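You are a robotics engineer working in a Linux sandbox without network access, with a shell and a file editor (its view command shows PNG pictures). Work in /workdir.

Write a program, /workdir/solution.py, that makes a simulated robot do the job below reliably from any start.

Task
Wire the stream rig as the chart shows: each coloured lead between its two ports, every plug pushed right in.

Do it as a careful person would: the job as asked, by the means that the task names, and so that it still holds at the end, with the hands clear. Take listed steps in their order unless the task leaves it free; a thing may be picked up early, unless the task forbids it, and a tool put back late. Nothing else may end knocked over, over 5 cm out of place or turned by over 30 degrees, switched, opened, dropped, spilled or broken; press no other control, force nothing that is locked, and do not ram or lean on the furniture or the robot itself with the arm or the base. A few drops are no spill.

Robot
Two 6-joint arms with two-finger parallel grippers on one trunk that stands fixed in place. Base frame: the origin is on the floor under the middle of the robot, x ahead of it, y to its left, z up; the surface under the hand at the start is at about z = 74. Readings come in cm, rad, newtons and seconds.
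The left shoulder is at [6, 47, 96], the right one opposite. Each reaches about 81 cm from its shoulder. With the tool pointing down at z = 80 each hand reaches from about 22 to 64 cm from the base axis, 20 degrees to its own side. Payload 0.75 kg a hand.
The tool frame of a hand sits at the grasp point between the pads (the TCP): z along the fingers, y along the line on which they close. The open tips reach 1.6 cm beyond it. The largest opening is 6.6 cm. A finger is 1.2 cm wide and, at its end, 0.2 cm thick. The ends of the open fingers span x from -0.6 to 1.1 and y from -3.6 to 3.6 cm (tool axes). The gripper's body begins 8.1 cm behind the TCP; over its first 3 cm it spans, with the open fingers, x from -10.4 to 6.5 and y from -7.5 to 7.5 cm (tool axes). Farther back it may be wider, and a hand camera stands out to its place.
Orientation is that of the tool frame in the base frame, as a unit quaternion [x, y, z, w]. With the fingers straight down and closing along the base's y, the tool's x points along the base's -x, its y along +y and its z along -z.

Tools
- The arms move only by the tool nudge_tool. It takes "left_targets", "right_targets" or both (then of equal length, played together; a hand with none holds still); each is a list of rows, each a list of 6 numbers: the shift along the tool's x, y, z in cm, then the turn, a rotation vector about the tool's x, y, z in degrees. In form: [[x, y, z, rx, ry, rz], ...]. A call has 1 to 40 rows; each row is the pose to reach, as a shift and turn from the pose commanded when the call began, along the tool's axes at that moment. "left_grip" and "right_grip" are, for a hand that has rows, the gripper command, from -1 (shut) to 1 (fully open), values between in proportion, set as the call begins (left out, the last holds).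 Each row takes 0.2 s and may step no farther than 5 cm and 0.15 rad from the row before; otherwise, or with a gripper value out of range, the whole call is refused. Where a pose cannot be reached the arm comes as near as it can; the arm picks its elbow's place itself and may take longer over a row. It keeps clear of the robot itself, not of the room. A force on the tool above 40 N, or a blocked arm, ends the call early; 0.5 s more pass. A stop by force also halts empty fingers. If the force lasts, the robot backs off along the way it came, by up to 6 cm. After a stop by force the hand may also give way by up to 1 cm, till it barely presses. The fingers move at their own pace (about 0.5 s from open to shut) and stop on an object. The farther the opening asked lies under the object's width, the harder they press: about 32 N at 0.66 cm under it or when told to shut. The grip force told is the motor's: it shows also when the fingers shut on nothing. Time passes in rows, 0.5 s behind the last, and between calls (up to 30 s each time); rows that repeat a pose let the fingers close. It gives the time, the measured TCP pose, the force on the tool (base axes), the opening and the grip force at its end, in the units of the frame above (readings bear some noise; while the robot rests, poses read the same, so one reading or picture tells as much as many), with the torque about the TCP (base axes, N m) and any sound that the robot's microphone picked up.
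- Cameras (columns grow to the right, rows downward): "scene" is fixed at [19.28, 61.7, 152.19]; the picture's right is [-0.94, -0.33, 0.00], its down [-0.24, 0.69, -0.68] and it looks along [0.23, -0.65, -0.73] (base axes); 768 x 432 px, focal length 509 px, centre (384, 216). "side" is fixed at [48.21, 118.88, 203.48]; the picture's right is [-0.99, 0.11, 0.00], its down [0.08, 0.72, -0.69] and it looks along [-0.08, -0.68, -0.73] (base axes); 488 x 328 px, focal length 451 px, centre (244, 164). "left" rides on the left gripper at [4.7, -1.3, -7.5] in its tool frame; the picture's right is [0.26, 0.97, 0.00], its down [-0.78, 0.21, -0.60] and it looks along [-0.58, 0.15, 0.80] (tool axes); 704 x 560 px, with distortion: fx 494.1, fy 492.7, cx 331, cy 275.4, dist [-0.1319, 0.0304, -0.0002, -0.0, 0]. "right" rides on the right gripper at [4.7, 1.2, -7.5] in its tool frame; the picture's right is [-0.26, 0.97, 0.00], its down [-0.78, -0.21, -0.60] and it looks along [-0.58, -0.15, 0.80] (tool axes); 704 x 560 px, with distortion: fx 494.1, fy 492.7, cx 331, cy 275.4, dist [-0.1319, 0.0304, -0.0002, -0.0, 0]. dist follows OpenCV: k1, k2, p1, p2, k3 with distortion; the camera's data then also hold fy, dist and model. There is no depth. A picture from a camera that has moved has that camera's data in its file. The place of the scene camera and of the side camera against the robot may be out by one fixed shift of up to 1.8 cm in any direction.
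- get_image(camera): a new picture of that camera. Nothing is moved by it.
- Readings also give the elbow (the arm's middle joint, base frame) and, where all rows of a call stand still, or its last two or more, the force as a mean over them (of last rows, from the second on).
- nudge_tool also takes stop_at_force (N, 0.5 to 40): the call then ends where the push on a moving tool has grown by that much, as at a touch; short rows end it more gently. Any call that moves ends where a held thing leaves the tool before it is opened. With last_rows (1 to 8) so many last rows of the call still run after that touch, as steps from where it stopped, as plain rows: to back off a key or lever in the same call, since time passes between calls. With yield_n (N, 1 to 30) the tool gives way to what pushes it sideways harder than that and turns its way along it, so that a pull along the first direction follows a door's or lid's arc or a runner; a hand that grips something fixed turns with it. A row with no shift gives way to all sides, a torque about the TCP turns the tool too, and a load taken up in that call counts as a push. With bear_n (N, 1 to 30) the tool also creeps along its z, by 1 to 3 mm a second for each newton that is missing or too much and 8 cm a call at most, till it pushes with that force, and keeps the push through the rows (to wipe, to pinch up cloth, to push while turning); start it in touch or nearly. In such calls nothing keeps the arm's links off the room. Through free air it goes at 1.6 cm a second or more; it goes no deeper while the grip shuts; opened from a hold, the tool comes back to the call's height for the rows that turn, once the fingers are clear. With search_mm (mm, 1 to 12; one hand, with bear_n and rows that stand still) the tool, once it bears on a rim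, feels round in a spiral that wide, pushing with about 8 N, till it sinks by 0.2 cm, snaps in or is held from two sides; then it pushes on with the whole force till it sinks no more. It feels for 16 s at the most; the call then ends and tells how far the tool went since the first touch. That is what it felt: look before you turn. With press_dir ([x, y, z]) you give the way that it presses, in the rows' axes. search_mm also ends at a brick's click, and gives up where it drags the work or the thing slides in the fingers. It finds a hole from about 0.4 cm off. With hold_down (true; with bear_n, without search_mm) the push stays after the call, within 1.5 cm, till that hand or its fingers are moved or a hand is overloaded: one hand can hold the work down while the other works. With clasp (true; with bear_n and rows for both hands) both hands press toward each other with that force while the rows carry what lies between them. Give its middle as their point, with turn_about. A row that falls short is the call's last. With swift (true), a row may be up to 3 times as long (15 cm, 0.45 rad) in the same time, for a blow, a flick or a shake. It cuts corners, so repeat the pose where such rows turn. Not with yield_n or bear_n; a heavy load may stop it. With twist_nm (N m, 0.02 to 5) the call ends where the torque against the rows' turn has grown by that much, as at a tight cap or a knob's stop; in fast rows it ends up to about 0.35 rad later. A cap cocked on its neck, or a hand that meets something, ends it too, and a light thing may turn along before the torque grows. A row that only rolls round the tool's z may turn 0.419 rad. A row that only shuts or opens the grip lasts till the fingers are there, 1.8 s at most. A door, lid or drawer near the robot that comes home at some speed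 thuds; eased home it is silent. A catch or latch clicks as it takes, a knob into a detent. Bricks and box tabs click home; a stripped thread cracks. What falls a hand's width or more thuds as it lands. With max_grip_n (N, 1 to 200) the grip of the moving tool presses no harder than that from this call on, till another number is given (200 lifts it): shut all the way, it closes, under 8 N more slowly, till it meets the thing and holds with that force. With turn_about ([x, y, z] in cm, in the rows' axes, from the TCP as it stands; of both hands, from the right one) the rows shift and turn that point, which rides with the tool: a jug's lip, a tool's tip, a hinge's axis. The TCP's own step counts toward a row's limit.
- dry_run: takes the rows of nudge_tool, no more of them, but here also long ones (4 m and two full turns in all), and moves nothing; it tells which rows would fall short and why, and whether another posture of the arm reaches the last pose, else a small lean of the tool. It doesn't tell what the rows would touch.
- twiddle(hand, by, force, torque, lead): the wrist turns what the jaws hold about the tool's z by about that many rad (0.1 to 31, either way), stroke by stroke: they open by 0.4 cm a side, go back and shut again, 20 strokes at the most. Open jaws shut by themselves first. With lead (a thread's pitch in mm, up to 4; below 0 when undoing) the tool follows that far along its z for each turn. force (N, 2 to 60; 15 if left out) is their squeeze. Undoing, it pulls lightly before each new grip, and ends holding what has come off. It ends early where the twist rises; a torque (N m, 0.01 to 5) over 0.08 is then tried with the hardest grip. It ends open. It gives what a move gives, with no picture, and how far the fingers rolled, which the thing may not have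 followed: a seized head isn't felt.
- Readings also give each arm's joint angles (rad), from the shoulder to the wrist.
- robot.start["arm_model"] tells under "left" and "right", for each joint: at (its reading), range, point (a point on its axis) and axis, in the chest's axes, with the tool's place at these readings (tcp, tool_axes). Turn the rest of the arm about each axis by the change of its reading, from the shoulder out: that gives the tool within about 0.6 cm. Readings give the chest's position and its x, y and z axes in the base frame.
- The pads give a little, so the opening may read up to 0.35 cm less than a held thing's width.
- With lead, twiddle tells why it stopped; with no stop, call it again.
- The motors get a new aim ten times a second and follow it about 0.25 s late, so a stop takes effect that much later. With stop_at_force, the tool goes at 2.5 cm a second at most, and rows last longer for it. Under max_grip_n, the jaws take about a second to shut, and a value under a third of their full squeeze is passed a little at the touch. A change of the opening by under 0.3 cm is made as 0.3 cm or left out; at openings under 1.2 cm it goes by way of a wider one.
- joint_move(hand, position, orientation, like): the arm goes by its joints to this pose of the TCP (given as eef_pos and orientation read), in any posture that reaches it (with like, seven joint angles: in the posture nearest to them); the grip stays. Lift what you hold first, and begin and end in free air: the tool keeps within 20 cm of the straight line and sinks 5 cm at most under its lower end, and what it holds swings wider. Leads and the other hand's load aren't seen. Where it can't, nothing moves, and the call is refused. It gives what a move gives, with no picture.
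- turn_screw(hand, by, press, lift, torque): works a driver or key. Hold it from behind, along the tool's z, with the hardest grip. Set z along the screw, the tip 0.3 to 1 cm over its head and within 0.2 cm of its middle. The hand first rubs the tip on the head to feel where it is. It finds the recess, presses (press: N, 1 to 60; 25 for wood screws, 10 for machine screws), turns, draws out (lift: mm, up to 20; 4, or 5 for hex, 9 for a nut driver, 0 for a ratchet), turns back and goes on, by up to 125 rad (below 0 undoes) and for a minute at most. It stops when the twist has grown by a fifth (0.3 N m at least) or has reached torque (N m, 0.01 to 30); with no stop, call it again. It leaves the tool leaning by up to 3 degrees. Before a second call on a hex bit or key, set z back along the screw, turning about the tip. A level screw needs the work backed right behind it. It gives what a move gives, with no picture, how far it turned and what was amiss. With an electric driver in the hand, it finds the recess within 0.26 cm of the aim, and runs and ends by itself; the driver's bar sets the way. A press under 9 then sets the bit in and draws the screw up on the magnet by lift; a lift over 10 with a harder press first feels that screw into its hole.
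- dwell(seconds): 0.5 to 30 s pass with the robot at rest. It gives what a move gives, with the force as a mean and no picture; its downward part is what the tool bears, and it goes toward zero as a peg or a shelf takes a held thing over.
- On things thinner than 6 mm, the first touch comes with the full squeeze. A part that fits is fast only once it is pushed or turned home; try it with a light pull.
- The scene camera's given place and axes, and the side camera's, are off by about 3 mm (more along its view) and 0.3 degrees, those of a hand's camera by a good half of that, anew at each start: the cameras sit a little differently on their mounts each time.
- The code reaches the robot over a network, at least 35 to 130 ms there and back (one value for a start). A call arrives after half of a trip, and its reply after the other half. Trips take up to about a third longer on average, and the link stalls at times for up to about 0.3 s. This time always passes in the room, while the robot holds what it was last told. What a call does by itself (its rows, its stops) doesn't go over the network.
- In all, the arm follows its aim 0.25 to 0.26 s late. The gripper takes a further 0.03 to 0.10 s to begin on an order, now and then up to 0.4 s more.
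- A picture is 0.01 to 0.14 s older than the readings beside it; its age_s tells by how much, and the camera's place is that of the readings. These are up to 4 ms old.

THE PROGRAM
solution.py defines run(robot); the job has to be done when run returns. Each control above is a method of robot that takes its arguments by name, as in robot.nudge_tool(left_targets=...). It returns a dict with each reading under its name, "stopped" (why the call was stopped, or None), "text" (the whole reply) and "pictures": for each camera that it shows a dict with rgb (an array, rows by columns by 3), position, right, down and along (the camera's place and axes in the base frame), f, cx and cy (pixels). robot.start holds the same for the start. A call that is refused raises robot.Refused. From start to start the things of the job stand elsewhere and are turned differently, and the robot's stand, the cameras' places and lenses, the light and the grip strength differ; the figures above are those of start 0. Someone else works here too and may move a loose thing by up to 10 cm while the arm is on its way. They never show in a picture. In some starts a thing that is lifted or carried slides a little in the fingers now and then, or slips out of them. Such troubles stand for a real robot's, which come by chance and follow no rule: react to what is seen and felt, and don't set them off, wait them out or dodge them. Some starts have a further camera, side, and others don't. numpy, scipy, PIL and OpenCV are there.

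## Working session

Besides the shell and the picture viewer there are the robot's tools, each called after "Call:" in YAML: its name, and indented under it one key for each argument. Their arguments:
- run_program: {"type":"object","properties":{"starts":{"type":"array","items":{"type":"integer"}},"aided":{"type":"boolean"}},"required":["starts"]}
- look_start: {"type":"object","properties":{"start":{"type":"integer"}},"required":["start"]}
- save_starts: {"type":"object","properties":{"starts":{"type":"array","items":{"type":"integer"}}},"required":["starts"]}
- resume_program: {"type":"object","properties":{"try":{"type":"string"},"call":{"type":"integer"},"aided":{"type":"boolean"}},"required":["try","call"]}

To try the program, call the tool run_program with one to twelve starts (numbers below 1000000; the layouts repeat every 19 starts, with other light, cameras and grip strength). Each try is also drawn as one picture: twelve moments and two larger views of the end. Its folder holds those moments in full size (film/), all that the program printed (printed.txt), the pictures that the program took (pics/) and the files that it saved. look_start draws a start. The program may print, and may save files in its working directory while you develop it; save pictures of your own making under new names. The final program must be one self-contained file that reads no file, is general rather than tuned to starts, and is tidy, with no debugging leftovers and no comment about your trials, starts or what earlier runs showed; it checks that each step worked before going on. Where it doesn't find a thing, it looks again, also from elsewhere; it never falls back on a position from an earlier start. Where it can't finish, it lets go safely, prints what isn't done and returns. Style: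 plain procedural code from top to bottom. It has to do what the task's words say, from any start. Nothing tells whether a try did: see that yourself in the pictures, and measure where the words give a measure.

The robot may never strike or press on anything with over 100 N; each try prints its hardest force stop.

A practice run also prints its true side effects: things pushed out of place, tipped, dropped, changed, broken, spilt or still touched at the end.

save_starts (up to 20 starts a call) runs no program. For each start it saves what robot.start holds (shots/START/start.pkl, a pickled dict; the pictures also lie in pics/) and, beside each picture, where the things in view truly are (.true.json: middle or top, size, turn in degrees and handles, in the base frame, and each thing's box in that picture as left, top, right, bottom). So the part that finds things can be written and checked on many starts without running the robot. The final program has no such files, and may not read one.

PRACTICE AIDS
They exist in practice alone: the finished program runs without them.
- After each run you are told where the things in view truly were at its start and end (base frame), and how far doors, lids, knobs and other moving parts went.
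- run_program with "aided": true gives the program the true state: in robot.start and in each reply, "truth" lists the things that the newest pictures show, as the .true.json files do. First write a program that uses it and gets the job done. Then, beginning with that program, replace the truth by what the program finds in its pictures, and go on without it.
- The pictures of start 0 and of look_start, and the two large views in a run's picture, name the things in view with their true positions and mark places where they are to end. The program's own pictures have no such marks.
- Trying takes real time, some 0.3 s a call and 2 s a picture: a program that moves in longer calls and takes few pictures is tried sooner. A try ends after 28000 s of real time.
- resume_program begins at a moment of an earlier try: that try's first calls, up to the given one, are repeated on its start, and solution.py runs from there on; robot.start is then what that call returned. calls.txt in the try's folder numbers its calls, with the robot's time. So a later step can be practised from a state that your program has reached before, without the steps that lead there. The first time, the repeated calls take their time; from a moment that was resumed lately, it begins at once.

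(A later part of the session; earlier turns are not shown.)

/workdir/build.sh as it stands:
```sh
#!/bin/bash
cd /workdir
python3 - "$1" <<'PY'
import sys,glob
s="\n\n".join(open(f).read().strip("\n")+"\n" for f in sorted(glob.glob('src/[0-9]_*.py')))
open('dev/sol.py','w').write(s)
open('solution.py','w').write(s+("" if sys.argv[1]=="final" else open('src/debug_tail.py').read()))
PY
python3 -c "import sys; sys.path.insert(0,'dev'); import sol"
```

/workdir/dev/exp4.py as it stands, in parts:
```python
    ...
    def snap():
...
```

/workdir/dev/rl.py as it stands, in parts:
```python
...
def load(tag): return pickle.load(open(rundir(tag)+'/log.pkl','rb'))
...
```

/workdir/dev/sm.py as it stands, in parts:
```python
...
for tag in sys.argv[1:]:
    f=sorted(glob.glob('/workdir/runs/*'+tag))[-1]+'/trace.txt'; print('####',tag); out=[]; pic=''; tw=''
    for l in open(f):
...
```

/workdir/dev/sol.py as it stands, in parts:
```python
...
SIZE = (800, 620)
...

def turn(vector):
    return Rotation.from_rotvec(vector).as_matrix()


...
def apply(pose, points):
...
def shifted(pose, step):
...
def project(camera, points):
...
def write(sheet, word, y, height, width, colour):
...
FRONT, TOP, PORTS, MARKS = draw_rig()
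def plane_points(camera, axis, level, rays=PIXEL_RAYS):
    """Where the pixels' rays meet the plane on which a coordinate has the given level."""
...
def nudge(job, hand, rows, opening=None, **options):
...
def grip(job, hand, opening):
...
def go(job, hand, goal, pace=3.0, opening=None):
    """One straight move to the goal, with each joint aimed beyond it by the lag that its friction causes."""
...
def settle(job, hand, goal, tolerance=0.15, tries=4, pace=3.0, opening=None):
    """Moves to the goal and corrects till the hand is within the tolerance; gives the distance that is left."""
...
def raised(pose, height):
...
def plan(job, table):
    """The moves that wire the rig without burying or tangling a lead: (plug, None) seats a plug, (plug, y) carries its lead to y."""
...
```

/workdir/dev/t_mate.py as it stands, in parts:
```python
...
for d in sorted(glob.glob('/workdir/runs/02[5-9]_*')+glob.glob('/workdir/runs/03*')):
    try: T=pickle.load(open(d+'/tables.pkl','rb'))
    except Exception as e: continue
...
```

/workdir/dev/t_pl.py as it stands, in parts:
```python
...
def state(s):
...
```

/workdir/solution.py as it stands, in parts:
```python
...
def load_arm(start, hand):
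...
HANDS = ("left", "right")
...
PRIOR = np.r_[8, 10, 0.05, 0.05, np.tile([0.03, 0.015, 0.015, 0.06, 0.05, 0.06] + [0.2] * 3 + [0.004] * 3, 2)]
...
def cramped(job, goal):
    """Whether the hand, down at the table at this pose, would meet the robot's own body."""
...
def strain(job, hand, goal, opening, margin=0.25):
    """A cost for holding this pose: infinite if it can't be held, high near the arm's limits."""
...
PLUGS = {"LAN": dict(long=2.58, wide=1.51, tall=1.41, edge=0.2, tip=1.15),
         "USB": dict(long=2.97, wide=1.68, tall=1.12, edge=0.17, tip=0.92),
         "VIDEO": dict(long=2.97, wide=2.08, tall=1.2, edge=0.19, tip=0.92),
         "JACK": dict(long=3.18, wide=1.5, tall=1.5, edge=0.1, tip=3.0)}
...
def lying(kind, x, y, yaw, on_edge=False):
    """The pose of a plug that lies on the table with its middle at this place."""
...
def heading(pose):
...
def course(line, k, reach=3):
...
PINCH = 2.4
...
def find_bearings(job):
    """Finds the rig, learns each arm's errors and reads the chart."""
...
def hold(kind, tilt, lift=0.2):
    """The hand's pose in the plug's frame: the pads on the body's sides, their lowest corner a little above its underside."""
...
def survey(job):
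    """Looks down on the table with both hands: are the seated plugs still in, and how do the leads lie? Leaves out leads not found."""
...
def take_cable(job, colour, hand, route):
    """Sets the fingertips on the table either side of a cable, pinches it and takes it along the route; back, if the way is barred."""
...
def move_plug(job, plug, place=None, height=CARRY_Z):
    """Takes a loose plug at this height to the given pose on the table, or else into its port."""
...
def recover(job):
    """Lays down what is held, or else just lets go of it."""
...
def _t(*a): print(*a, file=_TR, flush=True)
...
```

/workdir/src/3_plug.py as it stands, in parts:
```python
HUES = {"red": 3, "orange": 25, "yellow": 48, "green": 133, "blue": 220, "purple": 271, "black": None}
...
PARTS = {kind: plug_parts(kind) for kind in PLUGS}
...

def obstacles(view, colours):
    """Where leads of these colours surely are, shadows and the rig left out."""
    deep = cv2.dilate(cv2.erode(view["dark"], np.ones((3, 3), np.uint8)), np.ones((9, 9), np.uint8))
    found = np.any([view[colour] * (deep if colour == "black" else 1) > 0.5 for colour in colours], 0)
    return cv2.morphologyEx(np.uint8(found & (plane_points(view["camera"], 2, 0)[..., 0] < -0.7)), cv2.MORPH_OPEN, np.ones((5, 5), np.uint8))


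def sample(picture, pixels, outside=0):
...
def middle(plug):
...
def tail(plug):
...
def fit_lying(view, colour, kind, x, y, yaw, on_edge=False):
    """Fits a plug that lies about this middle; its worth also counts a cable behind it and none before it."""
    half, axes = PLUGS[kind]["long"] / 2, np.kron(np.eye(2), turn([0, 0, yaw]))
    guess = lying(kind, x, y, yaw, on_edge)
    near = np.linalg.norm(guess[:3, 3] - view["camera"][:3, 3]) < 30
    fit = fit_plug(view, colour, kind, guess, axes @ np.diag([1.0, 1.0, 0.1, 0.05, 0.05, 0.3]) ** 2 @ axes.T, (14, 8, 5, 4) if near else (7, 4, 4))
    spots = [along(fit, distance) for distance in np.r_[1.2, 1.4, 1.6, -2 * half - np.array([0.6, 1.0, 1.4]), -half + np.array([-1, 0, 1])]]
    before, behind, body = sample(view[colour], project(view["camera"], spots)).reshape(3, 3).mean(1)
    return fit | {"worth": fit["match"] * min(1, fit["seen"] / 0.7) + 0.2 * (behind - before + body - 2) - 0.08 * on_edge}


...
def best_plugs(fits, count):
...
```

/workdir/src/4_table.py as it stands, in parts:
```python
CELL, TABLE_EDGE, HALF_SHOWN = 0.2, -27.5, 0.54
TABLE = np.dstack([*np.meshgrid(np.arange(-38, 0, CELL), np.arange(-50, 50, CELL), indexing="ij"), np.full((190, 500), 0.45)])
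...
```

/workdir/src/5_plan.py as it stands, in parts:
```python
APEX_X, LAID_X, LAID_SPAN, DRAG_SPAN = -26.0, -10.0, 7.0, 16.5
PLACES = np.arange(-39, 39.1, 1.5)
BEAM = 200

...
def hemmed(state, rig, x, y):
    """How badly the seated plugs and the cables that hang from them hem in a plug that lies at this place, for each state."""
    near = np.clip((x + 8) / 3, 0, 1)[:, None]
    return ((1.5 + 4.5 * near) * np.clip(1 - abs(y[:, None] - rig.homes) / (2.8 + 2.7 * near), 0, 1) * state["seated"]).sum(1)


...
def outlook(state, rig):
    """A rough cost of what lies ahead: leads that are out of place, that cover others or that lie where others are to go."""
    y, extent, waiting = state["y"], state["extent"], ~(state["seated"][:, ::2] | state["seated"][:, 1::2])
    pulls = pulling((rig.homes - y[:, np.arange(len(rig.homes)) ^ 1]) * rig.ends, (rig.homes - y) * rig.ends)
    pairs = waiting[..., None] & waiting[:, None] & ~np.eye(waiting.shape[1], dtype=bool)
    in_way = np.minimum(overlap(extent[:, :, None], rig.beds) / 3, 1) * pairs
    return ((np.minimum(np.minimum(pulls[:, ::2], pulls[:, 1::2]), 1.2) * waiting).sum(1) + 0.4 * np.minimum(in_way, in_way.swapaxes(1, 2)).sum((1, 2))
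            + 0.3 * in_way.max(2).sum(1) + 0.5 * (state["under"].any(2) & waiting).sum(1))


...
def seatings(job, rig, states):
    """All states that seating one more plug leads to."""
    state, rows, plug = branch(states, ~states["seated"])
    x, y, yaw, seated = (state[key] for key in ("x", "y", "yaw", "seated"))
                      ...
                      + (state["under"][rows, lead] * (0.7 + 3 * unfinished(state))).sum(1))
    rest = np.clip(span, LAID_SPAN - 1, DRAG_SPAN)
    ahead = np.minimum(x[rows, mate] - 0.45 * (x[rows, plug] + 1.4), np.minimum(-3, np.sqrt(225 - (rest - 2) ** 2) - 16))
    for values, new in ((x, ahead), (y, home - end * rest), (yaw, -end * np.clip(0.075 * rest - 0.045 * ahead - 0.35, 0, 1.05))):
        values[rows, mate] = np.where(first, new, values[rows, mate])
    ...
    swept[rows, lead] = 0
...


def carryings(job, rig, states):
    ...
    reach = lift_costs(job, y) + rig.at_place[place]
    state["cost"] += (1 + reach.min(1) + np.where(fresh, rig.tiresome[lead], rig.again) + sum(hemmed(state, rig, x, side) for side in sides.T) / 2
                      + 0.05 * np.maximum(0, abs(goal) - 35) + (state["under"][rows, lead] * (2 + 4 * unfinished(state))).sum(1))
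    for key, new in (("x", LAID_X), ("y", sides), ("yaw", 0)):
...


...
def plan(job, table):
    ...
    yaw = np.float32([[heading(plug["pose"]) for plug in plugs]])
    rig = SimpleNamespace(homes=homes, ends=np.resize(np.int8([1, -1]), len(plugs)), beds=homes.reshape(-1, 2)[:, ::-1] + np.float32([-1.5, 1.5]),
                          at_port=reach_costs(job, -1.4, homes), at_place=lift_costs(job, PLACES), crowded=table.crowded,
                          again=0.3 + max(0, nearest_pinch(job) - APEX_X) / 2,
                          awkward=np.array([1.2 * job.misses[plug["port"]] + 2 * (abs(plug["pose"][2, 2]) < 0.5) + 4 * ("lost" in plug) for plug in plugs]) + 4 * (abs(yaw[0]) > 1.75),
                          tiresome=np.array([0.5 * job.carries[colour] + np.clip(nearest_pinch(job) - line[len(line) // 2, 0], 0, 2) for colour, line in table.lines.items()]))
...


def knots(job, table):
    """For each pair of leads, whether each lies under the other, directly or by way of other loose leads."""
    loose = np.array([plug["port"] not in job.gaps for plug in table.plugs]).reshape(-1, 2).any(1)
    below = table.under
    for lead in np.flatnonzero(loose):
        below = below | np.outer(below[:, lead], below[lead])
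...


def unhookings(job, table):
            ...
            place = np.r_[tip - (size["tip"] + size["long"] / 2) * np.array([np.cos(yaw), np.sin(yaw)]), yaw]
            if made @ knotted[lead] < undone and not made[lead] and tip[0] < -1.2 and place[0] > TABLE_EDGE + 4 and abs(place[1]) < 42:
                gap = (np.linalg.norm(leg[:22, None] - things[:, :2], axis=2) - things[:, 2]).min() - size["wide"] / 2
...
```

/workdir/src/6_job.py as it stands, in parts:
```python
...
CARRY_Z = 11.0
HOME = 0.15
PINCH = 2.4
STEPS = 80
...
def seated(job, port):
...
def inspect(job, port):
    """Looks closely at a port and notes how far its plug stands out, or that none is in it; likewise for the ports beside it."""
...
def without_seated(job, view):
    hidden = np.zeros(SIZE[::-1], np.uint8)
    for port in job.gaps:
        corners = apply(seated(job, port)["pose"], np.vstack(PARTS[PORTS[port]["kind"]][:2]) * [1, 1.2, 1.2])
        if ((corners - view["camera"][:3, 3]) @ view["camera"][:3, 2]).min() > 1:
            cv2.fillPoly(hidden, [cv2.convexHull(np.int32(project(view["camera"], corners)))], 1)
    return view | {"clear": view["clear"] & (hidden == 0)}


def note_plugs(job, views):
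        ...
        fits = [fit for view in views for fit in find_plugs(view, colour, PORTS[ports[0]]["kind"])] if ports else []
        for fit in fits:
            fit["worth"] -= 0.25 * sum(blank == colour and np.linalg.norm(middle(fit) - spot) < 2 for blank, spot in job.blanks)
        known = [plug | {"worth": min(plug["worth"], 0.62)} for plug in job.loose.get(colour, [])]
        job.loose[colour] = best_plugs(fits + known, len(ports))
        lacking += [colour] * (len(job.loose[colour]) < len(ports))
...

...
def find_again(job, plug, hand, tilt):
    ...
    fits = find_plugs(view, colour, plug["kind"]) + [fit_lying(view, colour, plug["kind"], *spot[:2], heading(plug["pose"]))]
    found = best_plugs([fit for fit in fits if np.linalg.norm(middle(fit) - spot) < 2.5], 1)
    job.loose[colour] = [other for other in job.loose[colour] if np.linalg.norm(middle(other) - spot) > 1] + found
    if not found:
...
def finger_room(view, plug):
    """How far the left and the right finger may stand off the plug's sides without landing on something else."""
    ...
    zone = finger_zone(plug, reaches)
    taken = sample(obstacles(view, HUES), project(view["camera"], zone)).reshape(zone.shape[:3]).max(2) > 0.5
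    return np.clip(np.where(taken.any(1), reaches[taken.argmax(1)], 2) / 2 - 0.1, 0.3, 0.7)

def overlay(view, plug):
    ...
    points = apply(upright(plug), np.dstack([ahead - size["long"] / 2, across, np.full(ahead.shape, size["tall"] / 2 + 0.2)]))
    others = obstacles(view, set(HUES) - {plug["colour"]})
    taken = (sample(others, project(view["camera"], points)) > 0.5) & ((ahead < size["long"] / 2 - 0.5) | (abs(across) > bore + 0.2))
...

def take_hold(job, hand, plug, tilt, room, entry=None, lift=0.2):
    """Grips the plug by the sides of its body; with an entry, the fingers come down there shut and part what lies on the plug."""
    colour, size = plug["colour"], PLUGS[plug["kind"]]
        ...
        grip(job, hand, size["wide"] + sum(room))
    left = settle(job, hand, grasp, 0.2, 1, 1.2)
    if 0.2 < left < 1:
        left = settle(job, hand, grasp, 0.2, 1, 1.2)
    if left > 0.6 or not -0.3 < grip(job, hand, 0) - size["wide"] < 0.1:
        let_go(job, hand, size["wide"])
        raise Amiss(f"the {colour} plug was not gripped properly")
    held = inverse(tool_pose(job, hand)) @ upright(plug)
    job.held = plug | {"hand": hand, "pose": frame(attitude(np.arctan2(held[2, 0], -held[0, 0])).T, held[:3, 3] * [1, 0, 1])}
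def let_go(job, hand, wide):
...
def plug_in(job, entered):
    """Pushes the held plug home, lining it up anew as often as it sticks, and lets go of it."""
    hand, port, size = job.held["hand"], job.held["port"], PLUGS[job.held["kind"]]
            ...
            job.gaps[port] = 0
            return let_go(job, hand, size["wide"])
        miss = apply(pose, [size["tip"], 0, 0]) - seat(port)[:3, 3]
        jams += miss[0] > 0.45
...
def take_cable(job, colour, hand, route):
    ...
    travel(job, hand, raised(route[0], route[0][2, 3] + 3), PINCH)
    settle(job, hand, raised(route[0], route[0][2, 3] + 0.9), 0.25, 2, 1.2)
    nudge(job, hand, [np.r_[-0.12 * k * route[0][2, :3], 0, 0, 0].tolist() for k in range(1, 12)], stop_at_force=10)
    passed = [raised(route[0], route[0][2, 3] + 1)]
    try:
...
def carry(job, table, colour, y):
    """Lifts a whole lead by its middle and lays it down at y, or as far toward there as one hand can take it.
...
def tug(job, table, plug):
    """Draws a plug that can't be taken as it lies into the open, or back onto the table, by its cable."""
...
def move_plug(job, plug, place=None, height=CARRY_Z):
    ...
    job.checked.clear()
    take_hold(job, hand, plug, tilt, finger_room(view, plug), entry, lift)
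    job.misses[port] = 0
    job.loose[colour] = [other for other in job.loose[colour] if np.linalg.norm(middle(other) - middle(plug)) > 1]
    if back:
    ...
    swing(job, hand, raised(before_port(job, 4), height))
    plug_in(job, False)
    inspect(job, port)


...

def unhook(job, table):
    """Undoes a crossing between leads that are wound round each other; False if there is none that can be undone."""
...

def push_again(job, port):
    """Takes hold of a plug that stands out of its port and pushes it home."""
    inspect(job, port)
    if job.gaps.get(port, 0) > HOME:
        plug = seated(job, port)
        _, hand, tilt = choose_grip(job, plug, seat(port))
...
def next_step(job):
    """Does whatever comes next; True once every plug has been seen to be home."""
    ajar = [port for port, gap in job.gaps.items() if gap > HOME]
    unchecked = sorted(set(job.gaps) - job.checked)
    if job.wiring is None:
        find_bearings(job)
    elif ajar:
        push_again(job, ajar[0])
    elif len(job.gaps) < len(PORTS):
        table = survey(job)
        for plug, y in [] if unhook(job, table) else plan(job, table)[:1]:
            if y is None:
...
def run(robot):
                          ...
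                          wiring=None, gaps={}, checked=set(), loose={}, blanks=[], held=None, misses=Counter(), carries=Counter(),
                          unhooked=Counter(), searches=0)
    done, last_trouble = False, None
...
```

```bash
cd /workdir; cp -r src old/src_029; python3 - <<'E'
import re
def sub(f,a,b,n=1):
    s=open('src/'+f).read(); assert s.count(a)>=1,(f,a); assert n!=1 or s.count(a)==1,(f,a,s.count(a)); open('src/'+f,'w').write(s.replace(a,b))
# ---- plug
sub('3_plug.py','''def obstacles(view, colours):
    """Where leads of these colours surely are, shadows and the rig left out."""
    deep = cv2.dilate(cv2.erode(view["dark"], np.ones((3, 3), np.uint8)), np.ones((9, 9), np.uint8))
    found = np.any([view[colour] * (deep if colour == "black" else 1) > 0.5 for colour in colours], 0)
    return cv2.morphologyEx(np.uint8(found & (plane_points(view["camera"], 2, 0)[..., 0] < -0.7)), cv2.MORPH_OPEN, np.ones((5, 5), np.uint8))
''','''def silhouette(view, plug, scale=1.0):
    mask = np.zeros(SIZE[::-1], np.uint8)
    corners = apply(plug["pose"], np.vstack(PARTS[plug["kind"]][:2]) * [1, scale, scale])
    if ((corners - view["camera"][:3, 3]) @ view["camera"][:3, 2]).min() > 1:
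        cv2.fillPoly(mask, [cv2.convexHull(np.int32(project(view["camera"], corners)))], 1)
    return mask > 0


def obstacles(view, plug, colours):
    """Where leads of these colours surely are; the rig, the plug itself and the shadow round it are left out."""
    own = silhouette(view, plug)
    deep = cv2.dilate(cv2.erode(view["dark"], np.ones((3, 3), np.uint8)), np.ones((9, 9), np.uint8)) & (own | ~silhouette(view, plug, 1.6))
    covers = {colour: view[colour] for colour in HUES} | {"black": view["black"] * deep}
    covers[plug["colour"]] = covers[plug["colour"]] * ~silhouette(view, plug, 1.15)
    found = np.any([covers[colour] > 0.5 for colour in colours], 0) & (plane_points(view["camera"], 2, 0)[..., 0] < -0.7)
    return cv2.morphologyEx(np.uint8(found), cv2.MORPH_OPEN, np.ones((5, 5), np.uint8))
''')
sub('3_plug.py','''    before, behind, body = sample(view[colour], project(view["camera"], spots)).reshape(3, 3).mean(1)
''','''    before, behind, body = (sample(view[colour], project(view["camera"], spots)) * (np.array(spots)[:, 0] < -1.5)).reshape(3, 3).mean(1)
''')
sub('3_plug.py','''(np.array(spots)[:, 0] < -1.5)''','''(np.array(spots)[:, 0] < -1)''')
# ---- plan
sub('5_plan.py','APEX_X, LAID_X, LAID_SPAN, DRAG_SPAN = -26.0, -10.0, 7.0, 16.5\nPLACES = np.arange(-39, 39.1, 1.5)','APEX_X, LAID_X, LAID_SPAN, DRAG_SPAN, HAND_SPAN = -26.0, -10.0, 7.0, 16.5, 45.0\nPLACES = np.arange(-36, 36.1, 1.5)')
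sub('5_plan.py','''    near = np.clip((x + 8) / 3, 0, 1)[:, None]
    return ((1.5 + 4.5 * near) * np.clip(1 - abs(y[:, None] - rig.homes) / (2.8 + 2.7 * near), 0, 1) * state["seated"]).sum(1)''',
'''    near, sag = np.clip((x + 8) / 3, 0, 1)[:, None], np.clip((x + 4) / 6, -1.3, 0)[:, None] ** 2
    cables = rig.homes - rig.ends * sag * (rig.homes - rig.homes[rig.mates]) ** 2 / 120 * state["seated"][:, rig.mates]
    return ((1.5 + 4.5 * near) * np.clip(1 - abs(y[:, None] - cables) / (2.8 + 2.7 * near), 0, 1) * state["seated"]).sum(1)''')
sub('5_plan.py','y[:, np.arange(len(rig.homes)) ^ 1]','y[:, rig.mates]')
sub('5_plan.py','''    return ((np.minimum(np.minimum(pulls[:, ::2], pulls[:, 1::2]), 1.2) * waiting).sum(1) + 0.4 * np.minimum(in_way, in_way.swapaxes(1, 2)).sum((1, 2))
            + 0.3 * in_way.max(2).sum(1) + 0.5 * (state["under"].any(2) & waiting).sum(1))''',
'''    astray = np.minimum(np.minimum(pulls[:, ::2], pulls[:, 1::2]), 1.2) + 2 * (abs(y - rig.homes)[:, ::2] > HAND_SPAN)
    return ((astray + 0.5 * state["under"].any(2)) * waiting + 0.4 * np.minimum(in_way, in_way.swapaxes(1, 2)).sum(2) + 0.3 * in_way.max(2)).sum(1)''')
sub('5_plan.py','''    rest = np.clip(span, LAID_SPAN - 1, DRAG_SPAN)
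    ahead = np.minimum(x[rows, mate] - 0.45 * (x[rows, plug] + 1.4), np.minimum(-3, np.sqrt(225 - (rest - 2) ** 2) - 16))
    for values, new in ((x, ahead), (y, home - end * rest), (yaw, -end * np.clip(0.075 * rest - 0.045 * ahead - 0.35, 0, 1.05))):''',
'''    rest = 3.2 + 0.75 * np.clip(span, 3, 15)
    ahead = np.minimum(4.3 + 0.6 * (x[rows, mate] - rest), -2.5)
    for values, new in ((x, ahead), (y, home - end * rest), (yaw, -end * np.clip(0.027 * rest - 0.082 * ahead - 0.32, 0, 1.2))):''')
sub('5_plan.py','for side in sides.T) / 2\n                      + 0.05 * np.maximum(0, abs(goal) - 35)','for side in sides.T)\n                      + 0.08 * np.maximum(0, abs(goal) - 33)')
sub('5_plan.py','''    rig = SimpleNamespace(homes=homes, ends=''','''    mates, lost = np.arange(len(plugs)) ^ 1, np.array(["lost" in plug for plug in plugs])
    awkward = [1.2 * job.misses[plug["port"]] + 0.6 * job.offers[plug["port"]] + 2 * (abs(plug["pose"][2, 2]) < 0.5) for plug in plugs]
    rig = SimpleNamespace(homes=homes, mates=mates, ends=''')
sub('5_plan.py','''awkward=np.array([1.2 * job.misses[plug["port"]] + 2 * (abs(plug["pose"][2, 2]) < 0.5) + 4 * ("lost" in plug) for plug in plugs]) + 4 * (abs(yaw[0]) > 1.75),''',
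'''awkward=awkward + 4 * (lost | lost[mates]) + 4 * (abs(yaw[0]) > 1.75),''')
sub('5_plan.py','''    """For each pair of leads, whether each lies under the other, directly or by way of other loose leads."""
    loose = np.array([plug["port"] not in job.gaps for plug in table.plugs]).reshape(-1, 2).any(1)
    below = table.under
    for lead in np.flatnonzero(loose):''','''    """For each pair of unfinished leads, whether each lies under the other, directly or by way of other such leads."""
    loose = np.array([plug["port"] not in job.gaps for plug in table.plugs]).reshape(-1, 2).any(1)
    below = table.under & np.outer(loose, loose)
    for lead in range(len(loose)):''')
sub('5_plan.py','''            if made @ knotted[lead] < undone and not made[lead] and tip[0] < -1.2 and place[0] > TABLE_EDGE + 4 and abs(place[1]) < 42:''',
'''            on_table = tip[0] < -1.2 and place[0] > TABLE_EDGE + 4 and abs(place[1]) < 41
            if made @ knotted[lead] < undone and not made[lead] and on_table and np.linalg.norm(tip - line[0]) < 22:''')
# ---- job
sub('6_job.py','HOME = 0.15\n','HOME, SNUG = 0.15, 0.1\n')
sub('6_job.py','''    hidden = np.zeros(SIZE[::-1], np.uint8)
    for port in job.gaps:
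        corners = apply(seated(job, port)["pose"], np.vstack(PARTS[PORTS[port]["kind"]][:2]) * [1, 1.2, 1.2])
        if ((corners - view["camera"][:3, 3]) @ view["camera"][:3, 2]).min() > 1:
            cv2.fillPoly(hidden, [cv2.convexHull(np.int32(project(view["camera"], corners)))], 1)
    return view | {"clear": view["clear"] & (hidden == 0)}''','''    return view | {"clear": view["clear"] & ~np.any([silhouette(view, seated(job, port), 1.2) for port in job.gaps], 0)}''')
sub('6_job.py','''    found = best_plugs([fit for fit in fits if np.linalg.norm(middle(fit) - spot) < 2.5], 1)
''','''    for fit in fits:
        fit["worth"] += 0.15 * (np.linalg.norm(middle(fit) - spot) < 0.6 and np.linalg.norm(tail(fit) - tail(plug)) < 0.8 and fit["worth"] < 0.5)
    found = best_plugs([fit for fit in fits if np.linalg.norm(middle(fit) - spot) < 2.5], 1)
''')
sub('6_job.py','obstacles(view, HUES)','obstacles(view, plug, HUES)')
sub('6_job.py','/ 2 - 0.1, 0.3, 0.7)','/ 2 - 0.1, 0.45, 0.7)')
sub('6_job.py','obstacles(view, set(HUES)','obstacles(view, plug, set(HUES)')
sub('6_job.py','''    left = settle(job, hand, grasp, 0.2, 1, 1.2)
    if 0.2 < left < 1:
        left = settle(job, hand, grasp, 0.2, 1, 1.2)
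    if left > 0.6 or not''','''    left = descend(job, hand, grasp)
    if left > 0.6:
        grip(job, hand, size["wide"] + sum(room) + 2.6)
        go(job, hand, raised(grasp, grasp[2, 3] + 2.2), 1.2)
        settle(job, hand, raised(grasp, grasp[2, 3] + 2.0), 0.2, 2, opening=size["wide"] + sum(room))
        left = descend(job, hand, grasp)
    if left > 0.6 or not''')
sub('6_job.py','''def take_hold(job, hand, plug, tilt, room, entry=None, lift=0.2):
    """Grips the plug by the sides of its body; with an entry, the fingers come down there shut and part what lies on the plug."""''',
'''def descend(job, hand, grasp):
    """Lowers the hand to the grasp, without forcing it where it lands on something; gives the distance that is left."""
    left = settle(job, hand, grasp, 0.2, 1, 1.2)
    return settle(job, hand, grasp, 0.2, 1, 1.2) if 0.2 < left < 1 else left


def take_hold(job, hand, plug, tilt, room, entry=None, lift=0.2):
    """Grips the plug by the sides of its body; with an entry, the fingers come down there shut and part what lies on the plug.
    A finger that lands on a neighbour sweeps it aside."""''')
sub('6_job.py','''    nudge(job, hand, [np.r_[-0.12 * k * route[0][2, :3], 0, 0, 0].tolist() for k in range(1, 12)], stop_at_force=10)
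''','''    go(job, hand, shifted(route[0], np.r_[0, 0, -0.45, 0, 0, 0]), 0.5)
''')
sub('6_job.py','settle(job, hand, raised(route[0], route[0][2, 3] + 0.9), 0.25, 2, 1.2)','settle(job, hand, raised(route[0], route[0][2, 3] + 1.1), 0.3, 2, 1.2)')
sub('6_job.py','''    take_hold(job, hand, plug, tilt, finger_room(view, plug), entry, lift)
    job.misses[port] = 0
''','''    take_hold(job, hand, plug, tilt, finger_room(view, plug) if entry is None else (0.7, 0.7), entry, lift)
    job.offers[port] += place is None
    job.misses[port] = 2 if place is None and job.offers[port] % 2 == 0 else 0
''')
sub('6_job.py','''    plug_in(job, False)
    inspect(job, port)
''','''    if not plug_in(job, False):
        job.silent.add(port)
    job.misses[port] = job.offers[port] = 0
    inspect(job, port)
''')
sub('6_job.py','"""Pushes the held plug home, lining it up anew as often as it sticks, and lets go of it."""','"""Pushes the held plug home, lining it up anew as often as it sticks, and lets go of it; True if it was heard to snap."""')
sub('6_job.py','''            return let_go(job, hand, size["wide"])
''','''            let_go(job, hand, size["wide"])
            return snapped
''')
sub('6_job.py','''def push_again(job, port):
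    """Takes hold of a plug that stands out of its port and pushes it home."""
    inspect(job, port)
    if job.gaps.get(port, 0) > HOME:
''','''def ajar(job):
    """The ports whose plugs need another push: they stand out, did not snap, or at the very end are not quite snug."""
    return [port for port, gap in job.gaps.items()
            if port in job.silent or gap > (SNUG if len(job.gaps) == len(PORTS) and port not in job.pushed else HOME)]


def push_again(job, port):
    """Takes hold of a plug that is in its port and pushes it home."""
    inspect(job, port)
    if port in ajar(job):
        job.silent.discard(port)
        job.pushed |= {port} if len(job.gaps) == len(PORTS) else set()
''')
sub('6_job.py','''    ajar = [port for port, gap in job.gaps.items() if gap > HOME]
''','')
sub('6_job.py','''    elif ajar:
        push_again(job, ajar[0])''','''    elif ajar(job):
        push_again(job, ajar(job)[0])''')
sub('6_job.py','[] if unhook(job, table) else','[] if rescue(job, table) or unhook(job, table) else')
sub('6_job.py','''def unhook(job, table):''','''def rescue(job, table):
    """Brings back a plug that hangs over the table's edge; False if there is none."""
    for number, plug in enumerate(table.plugs):
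        x, y, _ = middle(plug)
        if "lost" in plug and (x < TABLE_EDGE or abs(y) > TABLE_END) and job.rescues[plug["colour"]] < 9:
            job.rescues[plug["colour"]] += 1
            if table.plugs[number ^ 1]["port"] in job.gaps or job.rescues[plug["colour"]] % 4 == 0:
                tug(job, table, plug)
            else:
                carry(job, table, plug["colour"], np.clip(middle(table.plugs[number ^ 1])[1], -30, 30))
            return True
    return False


def unhook(job, table):''')
sub('6_job.py','unhooked=Counter(), searches=0','unhooked=Counter(), offers=Counter(), rescues=Counter(), silent=set(), pushed=set(), searches=0')
sub('4_table.py','CELL, TABLE_EDGE, HALF_SHOWN = 0.2, -27.5, 0.54','CELL, TABLE_EDGE, TABLE_END, HALF_SHOWN = 0.2, -27.5, 44.5, 0.54')
E
./build.sh dbg; cat dev/exp7.py; cat dev/t_pl.py; cat dev/t_tab.py | head -40
```

```text
def _main(robot):
    global carry_route
    job = SimpleNamespace(robot=robot, reading=robot.start, arms={hand: load_arm(robot.start, hand) for hand in HANDS},
                          lag={hand: np.zeros(6) for hand in HANDS}, errors=np.zeros(28), doubt=np.diag(PRIOR ** 2), sightings=[],
                          wiring=None, gaps={}, checked=set(), loose={}, blanks=[], held=None, misses=Counter(), carries=Counter(), unhooked=Counter(), searches=0)
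    find_bearings(job)
    for n in range(10):
        try:
            table = survey(job)
            if not unhook(job, table): break
        except Amiss:
            recover(job)
    if n < 3:
        plain = carry_route
        def flipped(line, k, grasp, y):
            r = plain(line, k, grasp, y); held = frame(position=[*-line[k], 0]) @ grasp
            for sign in (1, -1):
                spin = lambda a: inverse(held) @ frame(turn([0, 0, a])) @ held
                out = r[:4] + [r[3] @ spin(sign * np.pi / 2), r[3] @ spin(sign * np.pi)] + [p @ spin(np.pi) for p in r[4:]]
                if any(all(np.isfinite(strain(job, h, p, 2.4)) for p in out) for h in HANDS): break
            return out
        carry_route = flipped
        colour, y = ("black", 30) if rig_pose(job)[1, 3] < -5 else ("blue", 33)
        for attempt in range(2):
            try:
                carry(job, table, colour, y); break
            except Amiss:
                recover(job); table = survey(job)
        for n in range(2):
            try:
                table = survey(job)
                handle(job, table, [p for p in table.plugs if p["colour"] == colour and p["port"] not in job.gaps][0])
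            except Amiss:
                recover(job)
    survey(job)
from t_tab import *
from collections import Counter
import sol
def state(s):
    f=f'/workdir/dev/cache_{s}.pkl'
    if os.path.exists(f) and not os.environ.get('RE'): return pickle.load(open(f,'rb'))
    new=glob.glob(f'/workdir/runs/018_start{s}')
    L=load(f'01[678]_start{s}'); views=[tint(view_of(L[k])) for k in ([10,11] if new else [2,4,6,8,12,15])]; plugs=[]
    for c in HUES:
        kind=PORTS[WIR.index(c)]['kind']; ps=sorted(best_plugs([f for v in views for f in find_plugs(v,c,kind)],2),key=lambda p:-middle(p)[1])
        if len(ps)==2: plugs+=[p|{'root':tail(p)[:2],'port':k} for p,k in zip(ps,[k for k in range(14) if WIR[k]==c])]
        else: print('missing',c)
    t=describe_table(views,plugs); t.covers=None; pickle.dump(t,open(f,'wb')); return t
jobs=pickle.load(open('/workdir/dev/jobs.pkl','rb'))
nm=lambda p:('K' if p['colour']=='black' else p['colour'][0].upper())+'lr'[p['port']!=WIR.index(p['colour'])]
for s in sys.argv[1:]:
    T=state(s); job=jobs[int(s)]; job.gaps={}; job.misses=Counter(); job.carries=Counter(); t=time.time(); mv=plan(job,T)
    cs=[nm(p)[0] for p in T.plugs[::2]]
    print(s,"(%.0f,%.0f)"%tuple(rig_pose(job)[:2,3]),'%.1fs cost %.1f '%(time.time()-t,job.plan_cost),' '.join(f"{nm(p)[0]}{(middle(p)[1]+middle(q)[1])/2:.0f}" for p,q in sorted(zip(T.plugs[::2],T.plugs[1::2]),key=lambda p:-middle(p[0])[1])),*[f"{cs[a]}<{cs[b]}" for a,b in zip(*np.nonzero(T.under))],end=' ')
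    print('|',' '.join(nm(p) if y is None else nm(p)[0]+'>%d'%y for p,y in mv))
from rl import *
import time,os,itertools
WIR='blue black black red blue yellow yellow red purple purple green orange green orange'.split()
BGR=dict(blue=(255,120,0),black=(0,0,0),red=(0,0,255),yellow=(0,255,255),purple=(255,0,200),green=(0,200,0),orange=(0,140,255))
def picture(views,res=.115):
    X,Y=np.meshgrid(np.arange(2,-30,-res),np.arange(46,-46,-res),indexing='ij'); P=np.dstack([X,Y,X*0+.45]); out=np.zeros(X.shape+(3,),np.float32); best=np.zeros(X.shape)
    for v in views:
        px=np.float32(project(v['camera'],P)); ray=P-v['camera'][:3,3]
        q=(sample(v['free'],px)>.99)*abs(ray[...,2])/np.linalg.norm(ray,axis=2)*((ray@v['camera'][:3,2])>1)
        im=cv2.remap(v['rgb'],px,None,cv2.INTER_LINEAR); im=im*150/np.percentile(im[q>0],70); m=q>best; out[m]=im[m]; best[m]=q[m]
    return np.uint8(np.clip(out[...,::-1],0,255)).copy(), lambda p:(int((46-p[1])/res),int((2-p[0])/res))
if __name__=='__main__':
  ims=[]
  for s in sys.argv[1:]:
    new=glob.glob(f'/workdir/runs/018_start{s}')
    L=load(f'01[678]_start{s}'); views=[tint(view_of(L[k])) for k in ([10,11] if new else [2,4,6,8,12,15])]
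    t=time.time(); covers,seen=map_table(views,HUES); im,px=picture(views); courses={}; txt=''
    for c in HUES:
        kind=PORTS[WIR.index(c)]['kind']; fits=[f for v in views for f in find_plugs(v,c,kind)]; ps=best_plugs(fits,3)
        txt+=f" {c[:3]} "+','.join('%.2f%s'%(p['worth'],'E'*int(abs(p['pose'][2,2])<.5)) for p in ps); ps=sorted(ps[:2],key=lambda p:-middle(p)[1])
        if len(ps)<2: continue
        courses[c]=follow_cable(covers,seen,[p|{'root':tail(p)[:2]} for p in ps]); txt+='/%.0f'%np.linalg.norm(np.diff(courses[c][0][2:-2],axis=0),axis=1).sum()
        cv2.polylines(im,[np.int32([px(p) for p in courses[c][0][1:-1]])],False,(255,255,255),1)
    links=''
    for a,b in itertools.combinations(courses,2):
        cs=crossings(courses[a],courses[b])
        for sg,top,real,at in cs:
            if real: cv2.circle(im,px(at),8,BGR[a if top else b],2)
        if any(c[2] for c in cs) or sum(c[0] for c in cs): links+=f" {a[:3]}-{b[:3]}:{sum(c[0] for c in cs)}"
    print(s,'%.1fs'%(time.time()-t),txt,'|',links); cv2.putText(im,s,(3,20),0,.7,(0,255,255),2); ims.append(im)
  mont(ims,2,'/workdir/view/a.png',1)
```

```bash
cd /workdir/dev; cat > t_pl2.py <<'E'
import sys,glob,pickle,time,re; sys.path.insert(0,'.')
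from sol import *
WIR='blue black black red blue yellow yellow red purple purple green orange green orange'.split()
nm=lambda p:('K' if p['colour']=='black' else p['colour'][0].upper())+'lr'[p['port']!=WIR.index(p['colour'])]
def jobfor(t): return SimpleNamespace(arms=t['arms'],errors=t['errors'],gaps=t['gaps'],misses=Counter(),carries=Counter(),offers=Counter(),unhooked=Counter())
def show(tag,t):
    T=SimpleNamespace(**t); job=jobfor(t); t0=time.time(); mv=plan(job,T); cs=[nm(p)[0] for p in T.plugs[::2]]
    print(tag,'%.0fs %.1f'%(time.time()-t0,job.plan_cost),' '.join(f"{nm(p)[0]}{(middle(p)[1]+middle(q)[1])/2:.0f}" for p,q in sorted(zip(T.plugs[::2],T.plugs[1::2]),key=lambda p:-middle(p[0])[1])),*[f"{cs[a]}<{cs[b]}" for a,b in zip(*np.nonzero(T.under))],'|',' '.join(nm(p) if y is None else nm(p)[0]+'>%d'%y for p,y in mv),flush=True)
if __name__=='__main__':
    if len(sys.argv)>1:
        for a in sys.argv[1:]:
            tag,ks=a.split(':'); T=pickle.load(open(sorted(glob.glob('/workdir/runs/*'+tag))[-1]+'/tables.pkl','rb'))
            for k in ks.split(','): show(tag+':'+k,T[int(k)])
    else:
        best={}
        for d in sorted(glob.glob('/workdir/runs/0[2-9]*_start*')):
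            try: T=pickle.load(open(d+'/tables.pkl','rb'))
            except: continue
            if T and 'arms' in T[0] and not T[0]['gaps'] and len(T[0]['plugs'])==14: best[int(d.split('start')[1])%19]=T[0]
        for s in sorted(best): show('L%d'%s,best[s])
E
python3 t_pl2.py
```

```text
L0 1s 22.0 B23 R12 K12 P-1 Y-12 O-21 G-31 K<P P<K P<R R<K R<P | Y>36 O>-9 Gl Gr O>-25 Or Ol Pr Pl K>-10 B>27 Rl Rr Y>10 Yr Yl Br Bl K>31 Kr Kl
L2 1s 22.8 B34 R22 K9 P-3 Y-13 O-23 G-32 P<Y Y<P | G>-13 Or Ol K>-33 R>7 Bl Br G>-21 K>18 Kl Kr Rl Rr Y>10 Gr Gl Pr Pl Yr Yl
L5 1s 18.7 B33 R22 K11 P-0 Y-9 O-21 G-31 K<P P<K | Ol Or Gl Gr Y>-33 Pr Pl R>18 K>-4 R>7 Bl Br K>31 Rr Rl Y>3 Yl Yr Kr Kl
L6 1s 10.7 R22 B19 K9 P-2 Y-11 O-21 G-38 B<R P<Y | K>34 R>7 Kr Kl Br Bl Y>31 O>-24 G>-13 Or Ol Gr Gl Pr Pl Rl Rr Y>3 Yl Yr
L7 1s 13.6 B30 R19 K10 P-2 Y-9 O-22 G-35 Y<P | G>-13 Or Ol G>-21 Gl Gr P>-16 Y>-33 Pl Pr K>-4 R>6 Bl Br K>31 Rr Rl Y>3 Kr Kl Yl Yr
L8 1s 12.6 B30 R17 K9 P7 Y-10 O-21 G-37 P<K | Y>-3 G>-13 Or Ol Gr Gl R>-25 Bl Br K>25 P>-15 Yl Yr R>10 Kl Kr Rr Rl Pl Pr
L9 1s 15.1 B33 R22 K10 P-1 Y-11 O-23 G-33 K<P | Ol Or Y>-21 P>-7 Pr Pl K>-4 R>7 Bl Br K>31 Kr Kl Rr Rl Y>3 Yl Yr Gl Gr
L10 1s 11.4 B31 R19 K8 P8 Y-4 O-24 G-38 P<K | Y>-1 G>-13 Or Ol Gr Gl K>-33 P>-15 Yl Yr Rl Rr K>-4 Bl Br K>31 Kr Kl Pl Pr
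L11 1s 13.7 B34 R23 K12 P1 Y-9 O-15 G-32 B<R Y<O | G>-24 O>-33 Gr Gl Ol Or Y>-33 Pr Pl K>-4 R>6 Bl Br K>31 Rr Rl Y>3 Kr Kl Yl Yr
L12 1s 19.0 B36 R22 K10 P-0 Y-11 O-20 G-25 K<R R<K | Y>-34 Pr Pl Y>1 O>-33 Gr Gl Ol Or Kl Kr Yl Yr Rr Rl B>24 Br Bl
L15 1s 14.9 B22 R20 K11 P-2 Y-11 O-22 G-35 | K>36 R>7 B>18 Kr Kl Bl Br G>18 Ol Or G>-21 Y>-33 Pr Pl Rr Rl Gl Gr Y>3 Yl Yr
L17 1s 14.2 B36 R23 K12 P3 Y-11 O-24 G-33 | K>34 Y>12 G>-13 Or Ol Gr Gl Pr Pl Yr Yl Rr Rl K>-4 B>28 Bl Br K>31 Kr Kl
```

```bash
cd /workdir/dev; mkdir -p /tmp/o; cat ../old/src_029/[0-9]_*.py | sed 's/^def turn/\n\ndef turn/' > /tmp/o/sol.py; python3 - <<'E'
import glob
open('/tmp/o/sol.py','w').write("\n\n".join(open(f).read() for f in sorted(glob.glob('/workdir/old/src_029/[0-9]_*.py'))))
E
cp t_pl2.py /tmp/o/; cd /tmp/o; python3 t_pl2.py
```

```text
L0 1s 22.2 B23 R12 K12 P-1 Y-12 O-21 G-31 K<P P<K P<R R<K R<P | Y>37 O>-9 Gl Gr O>-27 Ol Or Pr Pl K>-10 B>27 Rr Rl Y>6 Br Bl K>27 Kr Kl Yr Yl
L2 1s 24.1 B34 R22 K9 P-3 Y-13 O-23 G-32 P<Y Y<P | G>-39 Ol Or K>-27 R>6 Bl Br K>15 K>27 Kr Kl Rl Rr G>-27 Y>7 Gl Gr P>-7 Pl Pr Yl Yr
L5 1s 20.7 B33 R22 K11 P-0 Y-9 O-21 G-31 K<P P<K | Ol Or Gl Gr Y>-27 R>-9 Bl Br R>36 Pr Pl K>25 R>7 Kl Kr Rl Rr Y>6 Yr Yl
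L6 1s 11.6 R22 B19 K9 P-2 Y-11 O-21 G-38 B<R P<Y | K>34 R>7 Kr Kl Br Bl Y>36 Pr Pl G>-4 Or Ol G>-27 Rl Rr Y>7 Yl Yr Gl Gr
L7 1s 13.7 B30 R19 K10 P-2 Y-9 O-22 G-35 Y<P | P>39 Y>0 G>-13 Ol Or K>-34 Gr Gl Yl Yr P>-4 Pr Pl R>10 Rr Rl Bl Br K>4 K>28 Kr Kl
L8 1s 15.2 B30 R17 K9 P7 Y-10 O-21 G-37 P<K | Y>-3 G>-13 Ol Or R>-34 Bl Br K>27 Kl Kr P>24 Gr Gl Yl Yr P>-7 R>10 Pr Pl Rr Rl
L9 1s 18.1 B33 R22 K10 P-1 Y-11 O-23 G-33 K<P | R>18 Ol Or Y>-19 Pr Pl Bl Br K>28 Y>7 Yl Yr Kl Kr Gl Gr Rr Rl
L10 1s 13.6 B31 R19 K8 P8 Y-4 O-24 G-38 P<K | Y>-1 G>-13 Or Ol Gr Gl K>-34 P>-13 Yl Yr R>10 Rr Rl Bl Br K>-1 K>27 P>-7 Kr Kl Pr Pl
L11 1s 15.9 B34 R23 K12 P1 Y-9 O-15 G-32 B<R Y<O | G>-24 Gr Gl Or Ol K>-34 Y>12 Pr Pl Yr Yl R>10 Rr Rl Bl Br K>4 K>27 Kr Kl
L12 1s 20.8 B36 R22 K10 P-0 Y-11 O-20 G-25 K<R R<K | O>-33 Gr Gl Ol Or Y>-34 Pr Pl Kl Kr Y>7 Yr Yl Rr Rl Br Bl
L15 1s 15.2 B22 R20 K11 P-2 Y-11 O-22 G-35 | K>36 R>7 B>18 Kr Kl Bl Br G>16 Or Ol Y>-34 G>-13 Gr Gl Pr Pl Rl Rr Y>7 Yl Yr
L17 1s 15.4 B36 R23 K12 P3 Y-11 O-24 G-33 | B>39 K>34 Y>13 G>-13 Or Ol Gr Gl Pr Pl Yr Yl Rr Rl K>28 Kr Kl B>25 Br Bl
```

```bash
cd /workdir; sed -i 's/for side in sides.T)$/for side in sides.T) \/ 2/; s/^BEAM = 200/BEAM = 500/' src/5_plan.py; ./build.sh dbg; cd dev; python3 t_pl2.py
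```

```text
L0 2s 21.6 B23 R12 K12 P-1 Y-12 O-21 G-31 K<P P<K P<R R<K R<P | Y>36 O>-9 Gl Gr O>-25 Ol Or Pr Pl K>-10 B>27 Rr Rl Y>10 Yr Yl Br Bl K>31 Kr Kl
L2 2s 22.5 B34 R22 K9 P-3 Y-13 O-23 G-32 P<Y Y<P | K>6 R>6 Bl Br R>18 K>31 Kr Kl G>7 Or Ol G>-21 Yl Yr Pr Pl Gl Gr R>10 Rr Rl
L5 2s 17.2 B33 R22 K11 P-0 Y-9 O-21 G-31 K<P P<K | Ol Or Gl Gr Y>-33 Pr Pl K>-10 R>6 Bl Br K>31 Rr Rl Y>3 Yl Yr Kr Kl
L6 2s 11.0 R22 B19 K9 P-2 Y-11 O-21 G-38 B<R P<Y | K>33 Y>7 Yr Yl R>9 O>-24 G>-13 Or Ol Kr Kl Bl Br Gr Gl P>-7 Pr Pl Rl Rr
L7 2s 12.9 B30 R19 K10 P-2 Y-9 O-22 G-35 Y<P | G>-13 Or Ol G>-21 Gl Gr P>-16 Y>3 K>-7 Yl Yr R>10 Rr Rl Bl Br K>31 Pl Pr Kr Kl
L8 2s 11.2 B30 R17 K9 P7 Y-10 O-21 G-37 P<K | Y>-3 G>-13 Or Ol Gr Gl R>-33 Bl Br K>25 P>-15 Yl Yr R>10 Kl Kr Rr Rl Pl Pr
L9 2s 15.2 B33 R22 K10 P-1 Y-11 O-23 G-33 K<P | Ol Or Y>-21 P>-9 Pl Pr K>-4 R>6 Bl Br K>31 Rr Rl Y>3 Yl Yr Kr Kl Gl Gr
L10 2s 11.3 B31 R19 K8 P8 Y-4 O-24 G-38 P<K | Y>-1 G>-13 Or Ol Gr Gl K>-33 P>-15 Yl Yr Rl Rr K>-4 Bl Br K>31 Kr Kl Pl Pr
L11 2s 13.5 B34 R23 K12 P1 Y-9 O-15 G-32 B<R Y<O | G>0 Or Ol Y>-33 G>-21 Pr Pl Gl Gr K>-4 R>6 Bl Br K>31 Rr Rl Kr Kl Y>3 Yl Yr
L12 2s 18.3 B36 R22 K10 P-0 Y-11 O-20 G-25 K<R R<K | O>-33 Gr Gl Ol Or Y>-33 Pr Pl B>1 B>-10 Y>1 K>31 Yl Yr R>10 Rr Rl Kr Kl B>24 Br Bl
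L15 2s 13.8 B22 R20 K11 P-2 Y-11 O-22 G-35 | K>36 Y>7 G>-13 Or Ol Gr Gl Pr Pl R>-4 B>18 Yl Yr Kr Kl Bl Br R>10 Rr Rl
L17 2s 14.1 B36 R23 K12 P3 Y-11 O-24 G-33 | K>34 Y>12 G>-13 Or Ol Gr Gl Pr Pl Yr Yl Rr Rl K>-4 B>25 Br Bl K>31 Kr Kl
```

```bash
cd /workdir; cat > dev/exp8.py <<'E'

def _main(robot):
    job = SimpleNamespace(robot=robot, reading=robot.start, arms={hand: load_arm(robot.start, hand) for hand in HANDS},
                          lag={hand: np.zeros(6) for hand in HANDS}, errors=np.zeros(28), doubt=np.diag(PRIOR ** 2), sightings=[],
                          wiring=None, gaps={}, checked=set(), loose={}, blanks=[], held=None, misses=Counter(), carries=Counter(), unhooked=Counter(),
                          offers=Counter(), rescues=Counter(), silent=set(), pushed=set(), searches=0)
    find_bearings(job)
    table = survey(job)
    rng = np.random.default_rng(int(job.errors[1] * 100) % 1000)
    for colour, line in table.lines.items():
        half = len(line) // 2
        for tilt in rng.permutation([0, 15, 30, 42, -15, -25]):
            opts = [(h, g) for h in HANDS for yaw in (0, np.pi) for g in [lying("JACK", *line[half], course(line, half) + yaw) @ hold("JACK", np.radians(tilt), 0)]
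                    if not cramped(job, g) and all(np.isfinite(strain(job, h, raised(g, z), PINCH)) for z in (0, 5, 9.5))]
            if opts: break
        else: continue
        _t(f"== {job.reading['clock']:.0f}s carry {colour} %.0f,%.0f>0" % tuple(line[half]))
        try: take_cable(job, colour, opts[0][0], [opts[0][1], raised(opts[0][1], 2.6)])
        except Amiss: pass
    for colour in ("yellow", "black", "red"):
        for stage in range(2):
            try:
                table = survey(job)
                a, b = [p for p in table.plugs if p["colour"] == colour]
                yaw = heading(b["pose"]); off = PLUGS[a["kind"]]["wide"] + 0.12 if stage == 0 else 5
                move_plug(job, a, lying(a["kind"], *(middle(b)[:2] + off * np.array([-np.sin(yaw), np.cos(yaw)])), yaw), 5)
            except Amiss:
                recover(job)
    survey(job)
E
./build.sh dbg; cat dev/exp8.py >> solution.py
```

```text
(no output)
```

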